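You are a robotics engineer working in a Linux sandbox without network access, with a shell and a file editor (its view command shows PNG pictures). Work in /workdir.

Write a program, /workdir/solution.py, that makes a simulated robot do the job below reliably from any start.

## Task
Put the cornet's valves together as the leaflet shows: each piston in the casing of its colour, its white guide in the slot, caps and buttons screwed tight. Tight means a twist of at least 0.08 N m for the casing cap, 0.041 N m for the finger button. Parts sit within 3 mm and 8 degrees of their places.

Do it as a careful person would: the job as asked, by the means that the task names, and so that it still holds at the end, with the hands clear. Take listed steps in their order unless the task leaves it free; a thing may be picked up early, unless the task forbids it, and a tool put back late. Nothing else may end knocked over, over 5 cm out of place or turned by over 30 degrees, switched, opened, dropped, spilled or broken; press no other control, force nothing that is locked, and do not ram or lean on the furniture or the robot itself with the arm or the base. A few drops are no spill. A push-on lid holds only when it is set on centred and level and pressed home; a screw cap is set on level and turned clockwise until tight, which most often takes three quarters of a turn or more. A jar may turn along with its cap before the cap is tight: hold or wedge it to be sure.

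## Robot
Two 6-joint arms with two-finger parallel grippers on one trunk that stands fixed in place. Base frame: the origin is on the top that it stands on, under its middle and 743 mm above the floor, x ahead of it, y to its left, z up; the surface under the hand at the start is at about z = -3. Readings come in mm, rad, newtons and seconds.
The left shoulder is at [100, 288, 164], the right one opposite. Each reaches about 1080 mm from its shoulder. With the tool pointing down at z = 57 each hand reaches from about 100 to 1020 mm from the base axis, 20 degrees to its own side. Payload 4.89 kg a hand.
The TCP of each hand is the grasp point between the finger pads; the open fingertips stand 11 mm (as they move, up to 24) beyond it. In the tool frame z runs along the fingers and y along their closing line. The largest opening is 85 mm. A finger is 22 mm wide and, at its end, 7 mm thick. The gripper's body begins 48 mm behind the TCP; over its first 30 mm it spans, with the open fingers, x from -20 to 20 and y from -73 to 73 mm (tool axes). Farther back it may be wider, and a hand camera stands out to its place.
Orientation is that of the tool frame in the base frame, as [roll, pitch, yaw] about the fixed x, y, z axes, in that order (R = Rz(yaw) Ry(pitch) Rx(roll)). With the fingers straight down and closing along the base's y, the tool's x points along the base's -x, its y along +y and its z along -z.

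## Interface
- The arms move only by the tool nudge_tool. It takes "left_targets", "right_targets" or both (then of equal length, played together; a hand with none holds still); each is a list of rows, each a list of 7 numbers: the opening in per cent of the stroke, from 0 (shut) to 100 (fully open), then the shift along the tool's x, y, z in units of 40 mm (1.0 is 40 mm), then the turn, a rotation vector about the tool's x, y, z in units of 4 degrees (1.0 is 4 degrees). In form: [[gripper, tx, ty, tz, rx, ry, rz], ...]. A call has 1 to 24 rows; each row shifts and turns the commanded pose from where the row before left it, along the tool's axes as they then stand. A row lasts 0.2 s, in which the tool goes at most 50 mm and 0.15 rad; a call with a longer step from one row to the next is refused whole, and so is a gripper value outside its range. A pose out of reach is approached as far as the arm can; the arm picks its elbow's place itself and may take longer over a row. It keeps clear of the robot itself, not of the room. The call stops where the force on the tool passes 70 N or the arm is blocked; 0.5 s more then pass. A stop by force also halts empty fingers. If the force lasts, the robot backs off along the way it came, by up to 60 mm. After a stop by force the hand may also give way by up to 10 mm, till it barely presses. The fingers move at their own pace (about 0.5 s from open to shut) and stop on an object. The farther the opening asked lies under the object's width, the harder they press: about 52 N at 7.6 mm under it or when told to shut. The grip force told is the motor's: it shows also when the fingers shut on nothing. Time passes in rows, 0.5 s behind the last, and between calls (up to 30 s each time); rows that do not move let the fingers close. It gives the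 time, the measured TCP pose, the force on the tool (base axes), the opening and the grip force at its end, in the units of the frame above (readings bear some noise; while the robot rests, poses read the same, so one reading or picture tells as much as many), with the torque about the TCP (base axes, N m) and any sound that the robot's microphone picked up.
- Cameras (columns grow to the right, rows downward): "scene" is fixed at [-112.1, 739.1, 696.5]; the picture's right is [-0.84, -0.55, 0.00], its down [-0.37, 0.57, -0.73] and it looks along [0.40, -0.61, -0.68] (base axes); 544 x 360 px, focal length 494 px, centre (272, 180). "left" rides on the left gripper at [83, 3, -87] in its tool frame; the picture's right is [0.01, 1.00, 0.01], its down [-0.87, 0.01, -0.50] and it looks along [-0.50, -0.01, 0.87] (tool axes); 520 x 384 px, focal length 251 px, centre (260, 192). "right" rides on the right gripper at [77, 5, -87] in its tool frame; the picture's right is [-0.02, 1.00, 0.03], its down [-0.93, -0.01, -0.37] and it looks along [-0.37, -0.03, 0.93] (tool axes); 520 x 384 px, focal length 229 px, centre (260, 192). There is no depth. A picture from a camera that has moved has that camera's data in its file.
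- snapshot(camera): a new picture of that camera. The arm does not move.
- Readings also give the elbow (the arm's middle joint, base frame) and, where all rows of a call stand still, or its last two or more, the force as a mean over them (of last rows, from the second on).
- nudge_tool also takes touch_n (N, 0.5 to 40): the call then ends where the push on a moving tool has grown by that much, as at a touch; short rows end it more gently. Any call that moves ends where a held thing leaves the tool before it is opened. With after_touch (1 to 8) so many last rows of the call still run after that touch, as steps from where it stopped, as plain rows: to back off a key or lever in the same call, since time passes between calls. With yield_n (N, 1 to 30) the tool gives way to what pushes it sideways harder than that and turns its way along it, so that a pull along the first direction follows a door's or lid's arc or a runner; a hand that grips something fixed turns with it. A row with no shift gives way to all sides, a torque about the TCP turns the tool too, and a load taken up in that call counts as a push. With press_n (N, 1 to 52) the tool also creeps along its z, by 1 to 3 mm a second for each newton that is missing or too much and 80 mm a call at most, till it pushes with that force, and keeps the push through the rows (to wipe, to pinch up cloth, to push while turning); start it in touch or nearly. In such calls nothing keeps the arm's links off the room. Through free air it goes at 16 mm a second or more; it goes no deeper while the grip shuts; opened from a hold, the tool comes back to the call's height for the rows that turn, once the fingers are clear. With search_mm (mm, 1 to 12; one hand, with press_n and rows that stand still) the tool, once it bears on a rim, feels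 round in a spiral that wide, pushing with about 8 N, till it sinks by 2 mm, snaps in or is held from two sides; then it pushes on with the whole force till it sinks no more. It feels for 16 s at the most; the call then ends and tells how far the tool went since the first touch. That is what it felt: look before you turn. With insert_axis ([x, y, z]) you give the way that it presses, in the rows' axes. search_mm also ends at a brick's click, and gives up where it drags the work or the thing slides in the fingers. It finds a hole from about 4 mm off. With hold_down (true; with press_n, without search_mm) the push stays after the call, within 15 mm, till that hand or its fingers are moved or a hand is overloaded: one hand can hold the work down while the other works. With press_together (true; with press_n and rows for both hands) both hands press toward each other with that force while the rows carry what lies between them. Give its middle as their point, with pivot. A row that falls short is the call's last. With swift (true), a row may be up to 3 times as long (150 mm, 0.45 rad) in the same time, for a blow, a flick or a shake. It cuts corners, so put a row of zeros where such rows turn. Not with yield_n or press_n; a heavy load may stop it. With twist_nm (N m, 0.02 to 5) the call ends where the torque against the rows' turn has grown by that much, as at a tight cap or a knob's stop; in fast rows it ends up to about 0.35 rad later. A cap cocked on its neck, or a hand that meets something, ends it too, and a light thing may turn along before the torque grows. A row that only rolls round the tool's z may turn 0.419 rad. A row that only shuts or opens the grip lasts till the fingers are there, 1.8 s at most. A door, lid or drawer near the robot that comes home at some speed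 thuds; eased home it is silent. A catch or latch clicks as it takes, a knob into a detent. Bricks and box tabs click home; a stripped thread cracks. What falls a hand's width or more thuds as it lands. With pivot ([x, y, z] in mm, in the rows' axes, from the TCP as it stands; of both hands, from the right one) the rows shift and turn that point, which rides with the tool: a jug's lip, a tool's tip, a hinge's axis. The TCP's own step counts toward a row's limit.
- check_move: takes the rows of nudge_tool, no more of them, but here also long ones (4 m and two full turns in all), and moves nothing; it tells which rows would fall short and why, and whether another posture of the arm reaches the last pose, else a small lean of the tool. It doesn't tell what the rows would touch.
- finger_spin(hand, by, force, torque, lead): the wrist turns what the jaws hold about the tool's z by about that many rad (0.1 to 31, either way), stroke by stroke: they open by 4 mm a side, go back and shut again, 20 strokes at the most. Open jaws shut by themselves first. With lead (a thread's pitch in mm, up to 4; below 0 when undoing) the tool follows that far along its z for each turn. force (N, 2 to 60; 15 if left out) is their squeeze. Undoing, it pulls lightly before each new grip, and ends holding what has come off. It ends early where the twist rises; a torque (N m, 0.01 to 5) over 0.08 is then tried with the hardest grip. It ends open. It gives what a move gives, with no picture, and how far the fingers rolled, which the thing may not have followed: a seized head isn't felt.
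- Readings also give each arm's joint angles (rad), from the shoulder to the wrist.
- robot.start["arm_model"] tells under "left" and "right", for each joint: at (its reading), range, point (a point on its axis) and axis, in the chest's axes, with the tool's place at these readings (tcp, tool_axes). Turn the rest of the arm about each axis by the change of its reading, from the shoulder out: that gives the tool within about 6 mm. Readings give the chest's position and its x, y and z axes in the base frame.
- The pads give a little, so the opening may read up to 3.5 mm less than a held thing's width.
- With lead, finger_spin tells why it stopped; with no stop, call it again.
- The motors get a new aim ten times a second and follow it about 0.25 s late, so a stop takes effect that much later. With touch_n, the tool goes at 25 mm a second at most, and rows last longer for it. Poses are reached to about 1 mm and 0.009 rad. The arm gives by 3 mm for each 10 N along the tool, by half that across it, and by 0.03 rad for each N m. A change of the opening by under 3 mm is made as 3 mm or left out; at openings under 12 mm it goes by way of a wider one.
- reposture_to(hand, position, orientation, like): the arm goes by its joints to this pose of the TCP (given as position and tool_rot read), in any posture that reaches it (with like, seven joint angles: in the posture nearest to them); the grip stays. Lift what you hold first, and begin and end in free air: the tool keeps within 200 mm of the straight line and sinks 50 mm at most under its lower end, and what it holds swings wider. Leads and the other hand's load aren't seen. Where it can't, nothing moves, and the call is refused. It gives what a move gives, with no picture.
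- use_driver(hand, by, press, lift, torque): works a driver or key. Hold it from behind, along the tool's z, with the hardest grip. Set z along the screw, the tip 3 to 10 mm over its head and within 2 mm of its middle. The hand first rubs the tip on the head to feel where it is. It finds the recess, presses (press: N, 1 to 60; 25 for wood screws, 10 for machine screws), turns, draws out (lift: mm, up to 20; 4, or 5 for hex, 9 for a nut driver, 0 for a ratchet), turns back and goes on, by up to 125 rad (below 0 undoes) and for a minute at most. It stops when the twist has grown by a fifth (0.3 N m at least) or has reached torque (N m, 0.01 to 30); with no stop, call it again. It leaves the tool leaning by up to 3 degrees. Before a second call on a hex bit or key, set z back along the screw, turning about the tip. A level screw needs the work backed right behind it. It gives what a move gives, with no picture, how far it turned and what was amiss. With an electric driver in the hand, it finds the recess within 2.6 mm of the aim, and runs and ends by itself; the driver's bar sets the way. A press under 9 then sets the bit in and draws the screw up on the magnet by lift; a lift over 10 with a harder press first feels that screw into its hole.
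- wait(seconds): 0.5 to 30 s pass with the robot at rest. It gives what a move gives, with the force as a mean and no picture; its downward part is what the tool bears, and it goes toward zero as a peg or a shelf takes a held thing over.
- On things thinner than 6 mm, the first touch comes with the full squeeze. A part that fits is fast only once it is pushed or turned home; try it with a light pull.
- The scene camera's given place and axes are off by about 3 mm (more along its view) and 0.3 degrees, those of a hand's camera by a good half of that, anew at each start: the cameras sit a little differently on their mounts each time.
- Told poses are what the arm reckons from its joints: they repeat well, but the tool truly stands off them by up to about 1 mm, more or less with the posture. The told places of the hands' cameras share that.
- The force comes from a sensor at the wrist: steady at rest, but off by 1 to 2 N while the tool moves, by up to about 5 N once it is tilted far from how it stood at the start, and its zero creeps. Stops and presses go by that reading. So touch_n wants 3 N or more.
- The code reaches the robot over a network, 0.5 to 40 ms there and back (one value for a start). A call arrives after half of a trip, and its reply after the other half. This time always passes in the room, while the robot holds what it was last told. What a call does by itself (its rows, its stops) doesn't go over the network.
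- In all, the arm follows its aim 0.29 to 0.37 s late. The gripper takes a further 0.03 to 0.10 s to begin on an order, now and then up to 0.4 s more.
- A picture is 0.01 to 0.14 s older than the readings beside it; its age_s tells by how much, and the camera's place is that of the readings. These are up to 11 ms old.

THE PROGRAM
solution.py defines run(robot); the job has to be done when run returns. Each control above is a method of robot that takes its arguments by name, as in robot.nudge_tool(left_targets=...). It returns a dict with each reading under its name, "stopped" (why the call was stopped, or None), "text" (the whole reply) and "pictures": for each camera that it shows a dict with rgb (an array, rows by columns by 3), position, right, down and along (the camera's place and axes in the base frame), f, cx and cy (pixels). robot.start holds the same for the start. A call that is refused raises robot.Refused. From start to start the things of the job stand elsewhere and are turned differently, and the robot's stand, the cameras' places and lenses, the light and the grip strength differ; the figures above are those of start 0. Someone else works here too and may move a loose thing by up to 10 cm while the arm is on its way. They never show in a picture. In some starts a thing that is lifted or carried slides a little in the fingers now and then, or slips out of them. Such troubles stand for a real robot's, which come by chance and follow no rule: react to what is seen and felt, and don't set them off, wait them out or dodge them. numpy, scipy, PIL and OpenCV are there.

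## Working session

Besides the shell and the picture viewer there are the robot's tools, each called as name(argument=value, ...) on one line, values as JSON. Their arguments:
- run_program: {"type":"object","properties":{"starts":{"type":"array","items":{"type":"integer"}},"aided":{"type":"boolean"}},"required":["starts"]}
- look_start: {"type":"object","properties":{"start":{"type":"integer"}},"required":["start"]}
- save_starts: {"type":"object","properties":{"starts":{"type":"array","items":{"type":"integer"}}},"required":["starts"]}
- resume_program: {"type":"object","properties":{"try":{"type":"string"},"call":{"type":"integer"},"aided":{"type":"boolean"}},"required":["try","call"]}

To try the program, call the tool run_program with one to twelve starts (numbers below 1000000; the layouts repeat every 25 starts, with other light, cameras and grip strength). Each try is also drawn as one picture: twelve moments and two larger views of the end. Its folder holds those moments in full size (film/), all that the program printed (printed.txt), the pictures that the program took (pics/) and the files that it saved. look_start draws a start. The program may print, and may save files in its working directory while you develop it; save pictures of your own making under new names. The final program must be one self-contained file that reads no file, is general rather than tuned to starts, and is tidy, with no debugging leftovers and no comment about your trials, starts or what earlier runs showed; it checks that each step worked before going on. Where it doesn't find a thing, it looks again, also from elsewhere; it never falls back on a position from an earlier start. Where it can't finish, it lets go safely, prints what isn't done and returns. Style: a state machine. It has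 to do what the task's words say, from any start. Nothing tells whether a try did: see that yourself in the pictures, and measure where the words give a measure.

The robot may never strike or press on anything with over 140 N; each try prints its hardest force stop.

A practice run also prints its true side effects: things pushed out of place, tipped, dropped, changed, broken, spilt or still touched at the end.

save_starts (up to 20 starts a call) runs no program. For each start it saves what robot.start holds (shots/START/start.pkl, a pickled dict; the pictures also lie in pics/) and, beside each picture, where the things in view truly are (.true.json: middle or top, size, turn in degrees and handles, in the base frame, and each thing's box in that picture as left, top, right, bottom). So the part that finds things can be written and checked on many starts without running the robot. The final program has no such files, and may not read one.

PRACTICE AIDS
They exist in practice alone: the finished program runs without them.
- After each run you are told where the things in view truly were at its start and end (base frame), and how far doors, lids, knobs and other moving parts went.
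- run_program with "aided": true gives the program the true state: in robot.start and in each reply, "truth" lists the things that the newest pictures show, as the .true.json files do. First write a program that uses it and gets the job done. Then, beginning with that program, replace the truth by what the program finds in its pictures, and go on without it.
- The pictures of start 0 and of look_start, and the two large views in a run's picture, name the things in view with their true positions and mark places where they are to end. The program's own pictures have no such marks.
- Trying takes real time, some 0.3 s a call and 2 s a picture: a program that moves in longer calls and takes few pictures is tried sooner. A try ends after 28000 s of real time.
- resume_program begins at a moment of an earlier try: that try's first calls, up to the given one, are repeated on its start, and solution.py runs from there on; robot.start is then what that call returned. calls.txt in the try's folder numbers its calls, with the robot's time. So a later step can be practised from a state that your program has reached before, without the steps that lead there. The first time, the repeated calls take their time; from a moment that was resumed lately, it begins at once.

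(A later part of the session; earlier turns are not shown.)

```bash
cd /workdir; wc -l dev/src/*.py; ls runs | tail -20
```

```text
   207 dev/src/a_geometry.py
    88 dev/src/b_robot_model.py
   253 dev/src/c_bench.py
   115 dev/src/d_views.py
   257 dev/src/e_fixtures.py
   186 dev/src/f_parts.py
   332 dev/src/m_arm.py
   171 dev/src/n_plans.py
   171 dev/src/p_fitting.py
   343 dev/src/z_job.py
  2123 total
039_start25
039_start36
039_start38
039_start44
039_start47
039_start48
039_start49
039_start53
039_start71
040_start0
040_start1
041_start25
041_start26
041_start38
041_start47
041_start53
041_start56
041_start59
041_start60
041_start87
```

```bash
cd /workdir; cat dev/src/a_geometry.py dev/src/c_bench.py dev/src/d_views.py
```

```text
"""Puts the three valves of a cornet together: springs, pistons, caps, finger buttons.

Lengths are in mm and in the base frame. Measures of the cornet and its parts are nominal; they are
multiplied by the size factor that is measured on the cornet. The state machine is at the end.
"""
import collections
import contextlib
import enum
import functools
import itertools
import math
from dataclasses import dataclass, field, replace

import cv2
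import numpy as np
from scipy import ndimage
from scipy.optimize import least_squares
from scipy.sparse.csgraph import dijkstra
from scipy.spatial.transform import Rotation

# ---------------------------------------------------------------------------------------- geometry

EX, EY, UP = np.eye(3)
POINTING_DOWN = np.diag([-1.0, 1.0, -1.0])


def norm(v):
    return np.sqrt(np.einsum("...i,...i", v, v))


def dot(a, b):
    return np.einsum("...i,...i", a, b)


def unit(v):
    v = np.asarray(v, float)
    return v / np.maximum(norm(v), 1e-9)[..., None]


def wrap(degrees):
    return (degrees + 180.0) % 360.0 - 180.0


def turn(axis, degrees):
    """Rotation matrix, or matrices, about an axis."""
    vector = np.radians(degrees)[..., None] * np.asarray(axis, float)
    return Rotation.from_rotvec(vector.reshape(-1, 3)).as_matrix().reshape(*vector.shape, 3)


def heading(degrees):
    angle = np.radians(degrees)
    return np.stack([np.cos(angle), np.sin(angle), 0 * angle], -1)


def bearing(v):
    return np.degrees(np.arctan2(v[..., 1], v[..., 0]))


def angle_between(a, b):
    return np.degrees(np.arccos(np.clip(dot(unit(a), unit(b)), -1, 1)))


def across(axis):
    """Two unit vectors at right angles to an axis and to each other."""
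    first = unit(np.cross(axis, [0.31, 0.52, 0.43]))
    return first, np.cross(axis, first)


def axes_round(axis, way):
    """Axes whose z is the axis and whose x is turned toward the way."""
    side = unit(np.cross(axis, way))
    return np.stack([np.cross(side, axis), side, axis + 0 * side], -1)


def tool_axes(yaw, pitch=0.0, roll=0.0):
    """The tool pointing down, its camera looking toward yaw; pitch tips the fingers that way."""
    return turn(UP, yaw) @ turn(-EY, pitch) @ turn(EX, roll) @ POINTING_DOWN


@dataclass(frozen=True)
class Pose:
    """A rigid placement, or an array of them."""
    p: np.ndarray
    R: np.ndarray

    def __getitem__(self, index):
        return Pose(self.p[index], self.R[index])

    def __len__(self):
        return len(self.p)

    @staticmethod
    def stack(poses):
        return Pose(np.concatenate([q.p.reshape(-1, 3) for q in poses]),
                    np.concatenate([q.R.reshape(-1, 3, 3) for q in poses]))

    @staticmethod
    def putting(local, target, axes):
        """The pose with these axes that puts a point of its own frame on the target."""
        p = target - np.einsum("...ij,...j", axes, np.asarray(local, float))
        return Pose(p, np.broadcast_to(axes, (*p.shape, 3)).copy())

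    def shifted(self, by):
        return Pose.putting(np.zeros(3), self.p + by, self.R)

    def backed(self, distance):
        return self.shifted(-distance * self.R[..., 2])

    def out(self, points):
        """Points of this frame in the base frame."""
        points = np.asarray(points, float)
        return points @ np.swapaxes(self.R, -1, -2) + (self.p[..., None, :] if points.ndim > 1 else self.p)

    def into(self, points):
        return (points - self.p) @ self.R

    def turn_to(self, other):
        """The rotation vector, in degrees and in this frame, that leads to the other's axes."""
        return np.degrees(Rotation.from_matrix(self.R.T @ other.R).as_rotvec())

    def toward(self, other, share):
        spin = Rotation.from_rotvec(share * np.radians(self.turn_to(other)))
        return Pose(self.p + share * (other.p - self.p), self.R @ spin.as_matrix())


def line_between(a, b, step=20.0, step_degrees=6.0):
    """Poses along the straight way from a to b, without a."""
    count = max(1, math.ceil(norm(b.p - a.p) / step), math.ceil(norm(a.turn_to(b)) / step_degrees))
    return a.toward(b, np.arange(1, count + 1)[:, None] / count)


class Solid:
    """A convex body, with the corners of its hull and the signed distance of points from it."""

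    def bounds(self):
        return np.array([self.hull.min(0), self.hull.max(0)])


class Box(Solid):
    def __init__(self, frame, low, high):
        low, high = np.asarray(low, float), np.asarray(high, float)
        self.frame = Pose(frame.out((low + high) / 2), frame.R)
        self.half = (high - low) / 2
        self.hull = frame.out(list(itertools.product(*zip(low, high))))

    def distance(self, points):
        over = np.abs(self.frame.into(points)) - self.half
        return norm(np.maximum(over, 0)) + np.minimum(over.max(-1), 0)


class Cone(Solid):
    """A cylinder or cone with flat ends."""

    def __init__(self, start, end, radius, end_radius=None):
        self.start, end = np.asarray(start, float), np.asarray(end, float)
        self.axis, self.length = unit(end - self.start), norm(end - self.start)
        self.radius = radius
        end_radius = radius if end_radius is None else end_radius
        self.slope = (end_radius - radius) / self.length
        ring = heading(np.arange(0, 360, 22.5))[:, :2] @ np.array(across(self.axis))
        self.hull = np.r_[self.start + radius * ring, end + end_radius * ring]

    def distance(self, points):
        offset = points - self.start
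        along = offset @ self.axis
        radial = np.sqrt(np.maximum(dot(offset, offset) - along ** 2, 0))
        side = (radial - self.radius - self.slope * np.clip(along, 0, self.length)) / math.hypot(1, self.slope)
        ends = np.maximum(-along, along - self.length)
        return np.hypot(np.maximum(side, 0), np.maximum(ends, 0)) + np.minimum(np.maximum(side, ends), 0)


def distance_to(solids, points, far=90.0):
    """Distance of each point from the nearest solid, exact up to far."""
    flat = points.reshape(-1, 3)
    x, y, z = np.ascontiguousarray(flat.T)
    nearest = np.full(len(flat), far)
    bounds = np.reshape([solid.bounds for solid in solids], (-1, 2, 3)) + [[-far], [far]]
    in_range = ((bounds[:, 0] < flat.max(0, initial=-np.inf)) & (bounds[:, 1] > flat.min(0, initial=np.inf))).all(-1)
    for solid, (low, high) in itertools.compress(zip(solids, bounds), in_range):
        near = np.flatnonzero((z < high[2]) & (z > low[2]) & (x > low[0]) & (x < high[0]) & (y > low[1]) & (y < high[1]))
        if len(near):
            nearest[near] = np.minimum(nearest[near], solid.distance(flat[near]))
    return nearest.reshape(points.shape[:-1])


def distance_to_segment(points, start, end):
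    way = end - start
    share = np.clip(dot(points - start, way) / dot(way, way), 0, 1)
    return norm(points - start - share[..., None] * way)


def maximise(score, mean, spread, rounds=8, samples=200):
    """Cross-entropy search; score takes rows of parameters. Gives the best row and its score."""
    rng = np.random.default_rng(0)
    mean, root = np.array(mean, float), np.diag(np.array(spread, float))
    best, best_score = mean, -np.inf
    for _ in range(rounds):
        rows = mean + rng.standard_normal((samples, len(mean))) @ root.T
        rows[0], rows[1] = mean, best
        scores = score(rows)
        order = np.argsort(-scores)[:max(8, samples // 10)]
        best, best_score = rows[order[0]], scores[order[0]]
        offsets = rows[order] - (mean + rows[order].mean(0)) / 2
        mean = rows[order].mean(0)
        root = np.linalg.cholesky(0.9 * offsets.T @ offsets / len(order) + 0.1 * root @ root.T + 1e-12 * np.eye(len(mean)))
    return best, float(best_score)


# ------------------------------------------------------------------------------ things on the bench

@dataclass(frozen=True)
class Kind:
    name: str
    sections: tuple         # (from, to, radius) along the axis, from the foot; the fingers take the last
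    bite: float             # how far the fingertips then reach below the part's top
    seat: float             # height of the foot over the casing's rim when it is fitted
    rings: tuple            # (height, radius, weight) of the circles that show as edges
    plain: tuple = ()       # (height, radius) of circles on faces without any edge
    chance: float = 0.0     # the evidence for it that clutter gives
    twist: float = 0.0      # N m that count as tight

    @property
    def height(self):
        return self.sections[-1][1]


STEM_TOP = 25.9
SPRING = Kind("spring", ((0, 36, 7.4),), bite=11, seat=STEM_TOP - 130,
              rings=((0, 7.3, 1), (36, 7.3, 1)), chance=2)
PISTON = Kind("piston", ((0, 64, 8.3), (64, 94, 2.3)), bite=28, seat=STEM_TOP - 94,
              rings=((0, 8.3, 1), (45.5, 8.3, 1), (64, 7.8, 1), (94, 2, 2)), plain=((52, 8.3), (57, 8.3)))
CAP = Kind("cap", ((0, 10, 12.6),), bite=7.5, seat=-5,
           rings=((0, 12.6, 1), (0, 10.7, 0.5), (8, 12.6, 0.6), (10, 10.7, 1), (10, 2.6, 3)), plain=((10, 6.7),),
           chance=10, twist=0.08)
BUTTON = Kind("button", ((0, 6, 4.2), (6, 14, 8.5)), bite=8.5, seat=STEM_TOP - 3.6,
              rings=((0, 4.1, 1), (0, 2, 1), (6, 8.4, 1), (14, 7.6, 1.3)), plain=((14, 3.5),), twist=0.041)
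ORDER = (SPRING, PISTON, CAP, BUTTON)
SMALL_KINDS = (SPRING, CAP, BUTTON)
CONVINCING = 9.0
HUES = {"red": 35, "green": 135, "blue": -108}

CASING_PLACES, RIM_HEIGHT, BORE, NECK = (27.0, 0.0, -27.0), 133.5, 9.1, 10.7
SLOT = 180.0                # the way that the casings' slots face, from the cornet's x
GUIDE_RADIUS, GUIDE_HEIGHTS = 10.2, (58.5, 60.0, 61.5, 63.0)
RACK_PLACES, RACK_FLOOR = (-55.0, 0.0, 55.0), 12.0
CORNET_BOARD = ((-60, -180, 0), (60, 180, 12))
RACK_BOARD = ((-95, -93, 0), (95, 37, 8))
TRAY_BOARD = ((-95, -65, 0), (95, 65, 8))
CORNET_BLOCKS = (((-29, -45, 11), (29, 45, 37)), ((21, -125, 11), (50, -105, 76)))
RACK_PEGS, TRAY_PEGS = ((-60, 4.5, 13),), ((30, 9.3, 3), (-30, 4.5, 10))    # rows of three: y, radius, height
RACK_BLOCK = ((-80, -16, 7), (80, 16, 35))
CORNET_TUBES = (
    ((-24, 178, 96, 13), (-24, 165, 96, 12), (-24, 150, 96, 7), (-23, -122, 96, 6), (-23, -139, 88, 6),
     (-23, -145, 73, 6), (-23, -145, 56, 6), (-23, -138, 41, 6), (-23, -122, 35, 6), (-22, -88, 35, 6),
     (-10, -66, 38, 6), (0, -50, 43, 6), (0, -38, 44, 6)),
    ((0, -38, 57, 6), (0, -111, 57, 6), (0, -119, 67, 6), (0, -111, 77, 6), (0, -38, 77, 6)),
    ((0, 38, 57, 6), (0, 81, 57, 6), (0, 89, 67, 6), (0, 81, 77, 6), (0, 38, 77, 6)),
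    ((-10, 0, 57, 6), (-33, 0, 57, 6), (-41, 0, 67, 6), (-33, 0, 77, 6), (-10, 0, 77, 6)),
    ((0, 38, 44, 6), (4, 52, 41, 6), (20, 70, 35, 6), (31, 92, 33, 6), (35, 114, 33, 6.5), (35, 130, 39, 6.5),
     (36, 135, 52, 6.5), (36, 135, 70, 6.5), (36, 129, 84, 6.5), (36, 114, 89, 6.5), (36, 0, 89, 8.5),
     (36, -70, 89, 11.5), (36, -110, 89, 15.5), (36, -140, 89, 22), (36, -161, 89, 31), (36, -174, 89, 43),
     (36, -184, 89, 61)))
LEAFLET_HALF = (210.0, 148.5)
BASE_FRAME = Pose(np.zeros(3), np.eye(3))
UNEXPLORED = (((130, -150, 0), (390, 150, 190)), ((390, -400, 0), (760, 400, 270)))     # avoided until it is seen


@dataclass(frozen=True, eq=False)
class Part:
    kind: Kind
    size: float
    centre: np.ndarray
    axis: np.ndarray = field(default_factory=UP.copy)   # from the foot to the top
    colour: str = None
    guide: np.ndarray = None                            # the way that a piston's guide points
    strength: float = math.inf                          # how strongly the pictures speak for it
    examined: bool = False

    def at(self, height):
        """The point of the axis at a nominal height over the foot."""
        return self.centre + (height - self.kind.height / 2) * self.size * self.axis

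    @property
    def top(self):
        return self.at(self.kind.height)

    @property
    def width(self):
        return 2 * self.kind.sections[-1][2] * self.size

    @property
    def tilt(self):
        return float(angle_between(self.axis, UP))

    @property
    def credit(self):
        return self.strength + 1.5 * CONVINCING * self.examined

    @property
    def is_sure(self):
        return self.credit > 2 * CONVINCING

    def solids(self):
        return [Cone(self.at(low), self.at(high), radius * self.size) for low, high, radius in self.kind.sections]

    def spheres(self):
        return np.pad(np.concatenate([solid.hull[::2] for solid in self.solids]), ((0, 0), (0, 1)))

    def overlaps(self, other):
        return min(solid.distance(a.centre) for a, b in ((self, other), (other, self)) for solid in b.solids) < 6

    def straightened(self):
        """What is nearly upright or nearly level is taken to be so."""
        tilt = 90 * round(self.tilt / 90)
        if abs(self.tilt - tilt) > min(8, 250 / self.kind.height):
            return self
        return replace(self, axis=unit(self.axis * ([1, 1, 0] if tilt == 90 else UP)))

    def between_pads(self):
        """A part in the tool frame, as the closing pads centre and align it."""
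        return replace(self, centre=self.centre * [1, 0, 1], axis=unit(self.axis * [1, 0, 1]))

    def seen_from(self, pose):
        guide = None if self.guide is None else self.guide @ pose.R
        return replace(self, centre=pose.into(self.centre), axis=self.axis @ pose.R, guide=guide)

    def carried_by(self, pose):
        guide = None if self.guide is None else pose.R @ self.guide
        return replace(self, centre=pose.out(self.centre), axis=pose.R @ self.axis, guide=guide)


@dataclass(frozen=True)
class Fixture:
    """Something screwed to the table: its origin on the table, its turn and its size factor."""
    origin: np.ndarray
    yaw: float
    size: float = 1.0

    @property
    def frame(self):
        return Pose(self.origin, turn(UP, self.yaw))

    def at(self, points):
        return self.frame.out(np.asarray(points, float) * self.size)

    def box(self, corners):
        return Box(self.frame, *(np.array(corners, float) * self.size))

    def cone(self, start, end):
        return Cone(self.at(start[:3]), self.at(end[:3]), start[3] * self.size, end[3] * self.size)


@dataclass(eq=False)
class Valve:
    place: float            # along the cornet
    colour: str
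    parts: list = field(default_factory=list)

    @property
    def lacks(self):
        return ORDER[len(self.parts):]

    def at(self, cornet, height):
        """The point of the casing's axis at a nominal height over its rim."""
        return cornet.at((0, self.place, RIM_HEIGHT + height))

    def fill(self, cornet):
        """Takes the next part to be in its seat."""
        kind = self.lacks[0]
        self.parts.append(Part(kind, cornet.size, self.at(cornet, kind.seat + kind.height / 2), colour=self.colour,
                               guide=heading(cornet.yaw + SLOT) if kind is PISTON else None))


class Bench:
    """What is known of the table and of everything that stands on it."""

    def __init__(self):
        self.level = -5.0
        self.leaflet = None     # pose of the printed face: x to the left, y up the sheet, z out of its back
        self.cornet = self.rack = self.tray = None
        self.parts = []         # the loose ones, and guesses at them
        self.valves = []
        self.fixed = self.fixed_things()

    @property
    def size(self):
        return self.cornet.size

    def settle(self, cornet):
        """Takes the table's height and the size factor from the exactly measured cornet."""
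        self.cornet, self.level = cornet, cornet.origin[2]
        self.rack = Fixture(np.r_[self.rack.origin[:2], self.level], self.rack.yaw, cornet.size)
        self.tray = Fixture(np.r_[self.tray.origin[:2], self.level], self.tray.yaw)
        self.fixed = self.fixed_things()

    def boards(self):
        boards = ((self.cornet, CORNET_BOARD), (self.rack, RACK_BOARD), (self.tray, TRAY_BOARD))
        return [fixture.box(corners) for fixture, corners in boards if fixture]

    def uprights(self):
        """The fixed things that stand up from the table and the boards."""
        solids = [Cone((0, 0, -10), (0, 0, 100), 54), Cone(*MAST)]
        if self.leaflet is not None:
            width, height = LEAFLET_HALF
            floor = Pose(self.leaflet.p * [1, 1, 0] + self.level * UP, turn(UP, bearing(self.leaflet.R[:, 1])))
            solids += [Box(self.leaflet, (-width - 3, -height - 3, -2), (width + 3, height + 3, 10)),
                       Box(floor, (0, -width, 0), (130, width, 150))]
        if self.cornet:
            solids += [self.cornet.box(block) for block in CORNET_BLOCKS]
            solids += [self.cornet.cone(a, b) for tube in CORNET_TUBES for a, b in zip(tube, tube[1:])]
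            for y in CASING_PLACES:
                solids += [self.cornet.cone((0, y, 37, 12), (0, y, RIM_HEIGHT - 7, 11.7)),
                           self.cornet.cone((0, y, RIM_HEIGHT - 7, NECK), (0, y, RIM_HEIGHT, NECK))]
        if self.rack:
            solids.append(self.rack.box(RACK_BLOCK))
        return solids

    def pegs(self):
        """The pegs and screw heads on the boards."""
        solids = []
        for fixture, (low, high), rows in ((self.cornet, CORNET_BOARD, ()), (self.rack, RACK_BOARD, RACK_PEGS), (self.tray, TRAY_BOARD, TRAY_PEGS)):
            pegs = [(x, *row) for x in RACK_PLACES for row in rows]
            pegs += [(x, y, 3.3, 2) for x in (low[0] + 7.5, high[0] - 7.5) for y in (low[1] + 7.5, high[1] - 7.5)]
            solids += [fixture.cone((x, y, high[2], r), (x, y, high[2] + height, r)) for x, y, r, height in pegs if fixture]
        return solids

    def fixed_things(self):
        table = Box(BASE_FRAME, (-900, -1500, -400), (1500, 1500, self.level))
        unexplored = [] if self.cornet else [Box(BASE_FRAME, *corners) for corners in UNEXPLORED]
        return [table] + self.boards() + self.uprights() + self.pegs() + unexplored

    def sure_parts(self):
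        return [part for part in self.parts if part.is_sure] + [part for valve in self.valves for part in valve.parts]

    def count(self, kind):
        return sum(part.kind is kind for part in self.sure_parts())

    @property
    def lacks_piston(self):
        return self.count(PISTON) < len(self.valves)

    def racked_pistons(self):
        return [Part(PISTON, self.size, self.rack.at((x, 0, RACK_FLOOR + PISTON.height / 2))) for x in RACK_PLACES]

    def solids(self, without=None):
        return self.fixed + [solid for part in self.sure_parts() if part is not without for solid in part.solids]

    def note(self, part, instead_of=None):
        """Takes a loose part in the place of whatever was thought to be there."""
        self.parts = [other for other in self.parts if other is not instead_of and not other.overlaps(part)] + [part]

    def floor(self, points):
        """Height of the table or the board under each point."""
        heights = np.full(points.shape[:-1], self.level)
        for board in self.boards():
            on_it = (np.abs(board.frame.into(points))[..., :2] < board.half[:2]).all(-1)
            heights = np.where(on_it, self.level + 2 * board.half[2], heights)
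        return heights


# ---------------------------------------------------------------------------------------- pictures

class View:
    """A picture of a hand camera. Its mount error is shared by all pictures of that camera."""

    def __init__(self, picture, tool, opening, mount_error, arms):
        self.rgb = np.ascontiguousarray(picture["rgb"], np.uint8)
        self.told = Pose(np.array(picture["position"], float), np.array([picture[key] for key in ("right", "down", "along")]).T)
        self.focal, self.middle = picture["f"], np.array([picture["cx"], picture["cy"]]) - 0.5
        self.tool, self.opening, self.mount_error, self.arms = tool, opening, mount_error, arms
        logs = np.log(self.rgb.astype(np.float32) + 12)
        self.shade = logs.mean(-1)
        self.tint = logs @ np.array([[0.707, 0.408], [-0.707, 0.408], [0, -0.816]], np.float32)

    def sharp_edges(self):
        colour = np.dstack([self.shade, 0.8 * blur(self.tint, 1)])
        tensor = edge_tensor(colour - 0.5 * blur(colour, 3), 0.6)
        strength = tensor[..., :1] + tensor[..., 2:]
        scale = strength ** 2 + (0.025 + 2.2 * np.percentile(strength[:200], 30)) ** 2
        uu, uv, vv = np.moveaxis(blur(tensor * strength / scale, 2), -1, 0)
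        tensor *= strength / (scale + 0.5 * blur(strength, 3)[..., None] ** 2)
        channels = np.dstack([tensor, uu + vv - np.hypot(uu - vv, 2 * uv), np.ones_like(uu)])
        return np.float16(channels * self.clear_of()[..., None])

    @functools.lru_cache(12)
    def edges(self, smear):
        """For each pixel: its edge as a tensor of strength 0 to 1, how tangled the edges round it are, and 1 if it is free."""
        return blur(self.sharp_edges, smear) if smear else np.float32(self.sharp_edges)

    @property
    def camera(self):
        error = self.mount_error
        return Pose(self.told.p + self.tool.R @ error[:3], self.told.R @ Rotation.from_rotvec(error[3:]).as_matrix())

    def project(self, points):
        local = self.camera.into(points)
        return local[..., :2] / np.maximum(local[..., 2:], 1e-3) * self.focal + self.middle

    def sample(self, image, points):
        """The image's values where these points appear; 0 outside it."""
        return read_pixels(image, self.project(points))

    def read_edges(self, edges, points, ways):
        """At each point: the strength of the edge along its way, that of any edge, and the map's other channels."""
        camera = self.camera
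        x, y, z = np.moveaxis(camera.into(points), -1, 0).astype(np.float32)
        a, b, c = np.moveaxis(ways @ camera.R, -1, 0).astype(np.float32)
        u, v = a * z - x * c, b * z - y * c
        pixels = np.stack([x, y], -1) * (self.focal / np.maximum(z, 1))[..., None] + np.float32(self.middle)
        uu, uv, vv, *others = np.moveaxis(read_pixels(edges, pixels), -1, 0)
        return (uu * v * v - 2 * uv * u * v + vv * u * u) / (u * u + v * v + 1e-6), uu + vv, *others

    def covered(self, hulls, grow):
        """The pixels that convex things cover."""
        mask, camera = np.zeros(self.rgb.shape[:2], np.uint8), self.camera
        for hull in hulls:
            local = camera.into(hull)
            front, back = local[local[:, 2] > 8], local[local[:, 2] <= 8, None]
            if len(front):
                cut = front + (back - front) * (front[:, 2:] - 8) / (front[:, 2:] - back[..., 2:])
                local = np.r_[front, cut.reshape(-1, 3)]
                outline = cv2.convexHull(np.rint(local[:, :2] / local[:, 2:] * self.focal + self.middle).astype(np.int32))
                cv2.fillConvexPoly(mask, outline, 1)
        return cv2.dilate(mask, disc(grow)) > 0

    def clear_of(self, solids=(), grow=2):
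        """1 where neither the robot nor one of the solids is in the picture."""
        corners = np.array(list(itertools.product((-0.8, 0.8), repeat=3)))
        hand = [self.tool.out((piece[:, None, :3] + piece[:, None, 3:] * corners).reshape(-1, 3))
                for piece in finger_pieces(self.opening) + [HAND_BODY[:3]]]
        robot = self.covered(hand + [link.hull for link in self.arms], 5)
        return (~robot & ~self.covered([solid.hull for solid in solids], grow)).astype(np.float32)


def read_pixels(image, pixels):
    flat = np.clip(pixels.reshape(-1, 2), -9, 9999).astype(np.float32)
    rows = np.pad(flat, ((0, -len(flat) % 1024), (0, 0))).reshape(-1, 1024, 2)
    values = cv2.remap(image, rows, None, cv2.INTER_LINEAR)
    return values.reshape(-1, *image.shape[2:])[:len(flat)].reshape(pixels.shape[:-1] + image.shape[2:])


def edge_tensor(channels, sigma):
    """For each pixel, the direction of its edge as a tensor (uu, uv, vv) whose trace is the edge's strength."""
    dv, du = np.gradient(blur(channels, sigma).reshape(channels.shape), axis=(0, 1))
    tensor = np.dstack([dot(du, du), dot(du, dv), dot(dv, dv)])
    return tensor / np.sqrt(tensor[..., :1] + tensor[..., 2:] + 1e-6)


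def disc(radius):
    span = np.arange(-int(radius), int(radius) + 1)
    return (np.hypot(span, span[:, None]) <= radius + 0.3).astype(np.uint8)


def blur(image, sigma):
    return cv2.GaussianBlur(np.asarray(image, np.float32), (0, 0), sigma)


def grid(xs, ys, z=0.0):
    x, y = np.meshgrid(xs, ys, indexing="ij")
    return np.stack([x, y, np.full(x.shape, float(z))], -1)


def border(low, high, step):
    """Points round a rectangle, and the outward direction at each."""
    points, outward = [], []
    for axis, sign in itertools.product((0, 1), (-1, 1)):
        for along in np.arange(low[1 - axis] + step / 2, high[1 - axis], step):
            point = np.zeros(3)
            point[axis], point[1 - axis] = (high if sign > 0 else low)[axis], along
            points.append(point)
            outward.append(sign * np.eye(3)[axis])
    return np.array(points), np.array(outward)
```

```bash
cd /workdir; cat dev/src/f_parts.py
```

```text
# ---------------------------------------------------------------------------- recognising the parts

# What a probe adds to the evidence: weights of the edge along it, of any edge, of tangled edges; and a constant.
EDGE, QUIET, TANGLED = (1.5, -0.5, 0, -0.22), (0, -0.5, 0, 0.13), (0, 0, 0.6, -0.17)
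COIL, COIL_OUTLINE = (0.2, 0.2, 0.4, -0.28), (1.0, 0, 0, -0.22)
VIEW_ANGLES = np.arange(0, 181, 4)


@functools.cache
def probes(kind):
    """Where a part shows edges and where it shows none, in a frame whose x is turned toward the camera.

    Gives the probes' places, directions and scoring, and their weights for each angle between axis and sight.
    """
    rows = []

    def ring(height, radius, scoring, weight, outside=False, step=3.0):
        ways = heading(np.linspace(0, 360, max(8, round(2 * math.pi * radius / step)), endpoint=False))
        rows.extend((radius * way + height * UP, np.cross(UP, way), scoring, weight * 2 * math.pi * radius / len(ways), outside) for way in ways)

    for height, radius, weight in kind.rings:
        ring(height, radius, EDGE, weight)
    for height, radius in kind.plain:
        ring(height, radius, QUIET, 1, step=5)
    for low, high, radius in kind.sections:
        count = max(3, round((high - low) / 5))
        for height, sign in itertools.product(np.linspace(low, high, 2 * count + 1)[1::2], (-1, 1)):
            rows.append(((0, sign * radius, height), UP, COIL_OUTLINE if kind is SPRING else EDGE, (high - low) / count, False))
            rows.append(((0, sign * (radius + 3.5), height), UP, QUIET, (high - low) / count, True))
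            if kind is SPRING:
                rows.extend(((x, sign * y, height), EY, COIL, 3, False) for x, y in ((0, 5), (4, 2), (-4, 2)))
        ring(low - 2.5, radius + 2.5, QUIET, 1, True, 5)
        ring(high + 2.5, radius + 2.5, QUIET, 1, True, 5)
    if kind is BUTTON:
        ring(6, 5.5, TANGLED, 1)
    places, ways, scoring, lengths, outside = (np.array(column, float) for column in zip(*rows))
    sights = heading(VIEW_ANGLES)[:, [1, 2, 0]]
    solids = [Cone(low * UP, high * UP, radius) for low, high, radius in kind.sections]
    gaps = np.array([distance_to(solids, places[:, None] + sight * np.arange(-40, 40, 0.5)[:, None]) for sight in sights])
    shown = np.where(outside, gaps.min(-1) > 2.3, (gaps[..., 80:].min(-1) > -0.25) | (scoring[:, 2] > 0) & (kind is SPRING))
    return places - kind.height / 2 * UP, ways, scoring, shown * lengths * norm(np.cross(ways, sights[:, None]))


def evidence(views, kind, size, centres, axes, smear=0.0):
    """How strongly the views speak for a part at each of these centres; axes is one axis or one for each centre."""
    places, ways, scoring, weights = probes(kind)
    sums = []
    for view in views:
        sight = unit(view.camera.p - centres)
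        frames = np.swapaxes(axes_round(axes, sight + 1e-6), -1, -2)
        edges = view.edges(round(2 * smear * view.focal / norm(view.camera.p - centres.mean(0))) / 2)
        along, strength, tangle, clear = view.read_edges(edges, centres[:, None] + size * places @ frames, ways @ frames)
        values = along * scoring[:, 0] + strength * scoring[:, 1] + tangle * scoring[:, 2] + clear * scoring[:, 3]
        index = angle_between(axes, sight)[:, None] / VIEW_ANGLES[1] * 0.9999
        below = index[:, 0].astype(int)
        sums.append(dot(values, weights[below] * (1 - index % 1) + weights[below + 1] * (index % 1)))
    return np.mean(np.minimum(sums, np.sort(sums, 0)[-min(2, len(views))] + 15), 0) - kind.chance / (1 + smear)


def refine(views, part, shift, lean, supports=()):
    """The part moved and tilted, by about that many mm and degrees, to where it matches best and rests on the supports."""
    sideways = np.radians(across(part.axis))
    hull = part.spheres()[:, :3] - part.centre

    def score(rows, smear):
        centres, tilts = part.centre + rows[:, :3], rows[:, 3:] @ sideways
        total = evidence(views, part.kind, part.size, centres, unit(part.axis + tilts), smear)
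        if supports:
            turns = Rotation.from_rotvec(np.cross(part.axis, unit(part.axis + tilts))).as_matrix()
            gaps = distance_to(supports, Pose(centres, turns).out(hull), 12.0).min(-1)
            total -= 6 * np.maximum(np.abs(gaps) - 1.2, 0) + np.minimum(norm(rows[:, 3:]) * 0.4, 3)
        return total

    best, spread = np.zeros(5), np.r_[np.broadcast_to(shift, 3), lean, lean]
    for smear, share in ((0.8, 1), (0, 0.35)):
        best, strength = maximise(lambda rows: score(rows, smear), best, share * spread, 5, 100)
    return replace(part, centre=part.centre + best[:3], axis=unit(part.axis + best[3:] @ sideways), strength=strength)


def resting_height(kind, axis):
    """How high a part's centre is over its lowest point."""
    return np.max([radius * norm(axis[..., :2]) - (height - kind.height / 2) * axis[..., 2]
                   for *ends, radius in kind.sections for height in ends], 0)


def resting_axes(kind):
    """The ways that a part may stand, lie or lean, in groups."""
    if kind is PISTON:
        return [[UP]] + [unit(heading(np.arange(0, 360, 8)) + slope * UP) for slope in (0, 0.2, -0.2, 0.6)]
    if kind is SPRING:
        return [[UP], heading(np.arange(0, 180, 15))]
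    lying, leaning = heading(np.arange(0, 360, 24)), unit(UP + 0.45 * heading(np.arange(0, 360, 45)))
    return [[UP], [-UP], lying, np.r_[leaning, -leaning]] + [unit(UP + 1.3 * lying)] * (kind is BUTTON)


def best_guess(views, bench, spot, kind, axes, step):
    """The best match for a part that rests near a spot with one of these axes."""
    around = grid(*[np.arange(-12, 13, step)] * 2)
    floor = spot * [1, 1, 0] + around[norm(around) < 11.5]
    floor[:, 2] = bench.floor(floor)
    axes = np.repeat(axes, len(floor), 0)
    centres = np.resize(floor, axes.shape) + bench.size * np.outer(resting_height(kind, axes), UP)
    centres -= 10 * (kind is PISTON) * axes * [1, 1, 0]       # what catches the eye is its coloured end
    scores = evidence(views, kind, bench.size, centres, axes, 1.0) - math.log(len(axes) / len(floor))
    return Part(kind, bench.size, centres[np.argmax(scores)], axes[np.argmax(scores)], strength=scores.max())


def recognise(views, bench, spot, kinds, hasty=False):
    """The likeliest part near a spot."""
    supports = [solid for solid in bench.fixed if solid.distance(spot) < 80]
    guesses = [best_guess(views, bench, spot, kind, axes, 3 if hasty else 2) for kind in kinds for axes in resting_axes(kind)]
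    if hasty:
        guesses = [strongest(guesses)]
        if guesses[0].strength < -7:
            return guesses[0]
    return strongest(refine(views, guess, (1.5, 1.5, 2), 2.5 if guess.kind is PISTON else 7, supports) for guess in guesses)


def fit_rack(views, bench):
    """Moves the rack to where its pistons match best. Tells whether they do."""
    places = np.array([piston.centre for piston in bench.racked_pistons()])
    views = sorted(views, key=lambda view: norm(view.camera.p - places[1]) / (view.sample(view.clear_of(), places).mean() + 0.01))[:4]
    shifts = grid(*[np.arange(-24, 25, 1.5)] * 2).reshape(-1, 3)
    scores = np.mean([evidence(views, PISTON, bench.size, place + shifts, UP, 1.0) for place in places], 0)
    shift = shifts[np.argmax(scores)]
    bench.rack = replace(bench.rack, origin=bench.rack.origin + shift)
    return scores.max() > scores[norm(shifts - shift) > 6].max() + CONVINCING


def strongest(parts):
    return max(parts, key=lambda part: part.strength)


def tangled_spots(views, clears, spots, wanted):
    """Those of the wanted spots of a grid where the edges are most tangled, as they are on the small parts."""
    maps = [np.dstack([view.edges(1.5)[..., 3] * clear, clear]) for view, clear in zip(views, clears)]
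    tangle = np.max([mean_over(views, maps, spots + height * UP, 1.0) for height in (6, 12, 20)], 0)
    peaks = (tangle == ndimage.maximum_filter(tangle, 7)) & (tangle > 0.05) & wanted
    return list(spots[peaks][np.argsort(-tangle[peaks])][:30 + 3 * len(views)])


def guess_at(views, clears, bench, spot, kinds):
    """What may lie near a spot. It counts for less where few views show it."""
    showing = [view for view, clear in zip(views, clears) if view.sample(clear, spot + 8 * UP) > 0.9]
    guess = recognise(sorted(showing or views, key=lambda view: norm(view.camera.p - spot))[:6], bench, spot, kinds, hasty=True)
    return replace(guess, strength=guess.strength * np.clip((len(showing) - 1) / 3, 0, 1))


def guide_profile(views, piston):
    """For the ways round a piston: how much whiter it is there than on both sides, and how squarely it is seen."""
    ways = heading(np.arange(360))[:, :2] @ np.array(across(piston.axis))
    points = np.array([piston.at(height) + GUIDE_RADIUS * piston.size * ways for height in GUIDE_HEIGHTS])
    contrasts, facings = [], []
    for view in views:
        white = ndimage.uniform_filter1d(view.sample(np.log(view.rgb.min(-1) + np.float32(12)), points).mean(0), 17, mode="wrap")
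        sides = np.array([np.roll(white, 21), np.roll(white, -21)])
        contrasts.append(white - (sides.max(0) + sides.mean(0)) / 2)
        sight = unit(view.camera.p - points.mean((0, 1)))
        facings.append(ways @ sight / max(norm(np.cross(sight, piston.axis)), 0.55) * view.sample(view.clear_of(), points[0]))
    weights = np.maximum(np.array(facings) - 0.45, 0) ** 2
    return ways, np.sum(weights * contrasts, 0) / (weights.sum(0) + 0.02), np.max(facings, 0)


def seen_in_hand(view, hold):
    """How a part sits between the pads: as before, unless the picture shows clearly that it has slid or tipped."""
    pinch, spread = hold.at(hold.kind.height - hold.kind.bite / 2), np.array([2.5, 14.0, 5.0])

    def moved(rows):
        turns = turn(EY, rows[..., 2])
        return pinch + rows[..., :2] @ [np.cross(EY, hold.axis), hold.axis] + turns @ (hold.centre - pinch), turns @ hold.axis

    def score(rows, smear=0.0):
        centres, axes = moved(rows)
        match = evidence([view], hold.kind, hold.size, view.tool.out(centres), axes @ view.tool.R.T, smear)
        return match - 3 * np.abs(rows / spread).sum(-1)

    rng = np.random.default_rng(0)
    unmoved = score(rng.uniform(-1, 1, (200, 3)) * (1.2, 1.5, 1.0)).max()
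    rows = rng.laplace(0, 0.8 * spread, (5000, 3))
    fits = [maximise(score, row, (1, 1.5, 1.5), 6, 100) for row in rows[np.argsort(-score(rows, 0.8))[:5]]]
    best, match = max(fits, key=lambda fit: fit[1])
    centre, axis = moved(best)
    seen = replace(hold, centre=centre, axis=axis)
    return seen if match > unmoved + 4 and norm(seen.at(0) - hold.at(0)) > 3.5 else hold
```

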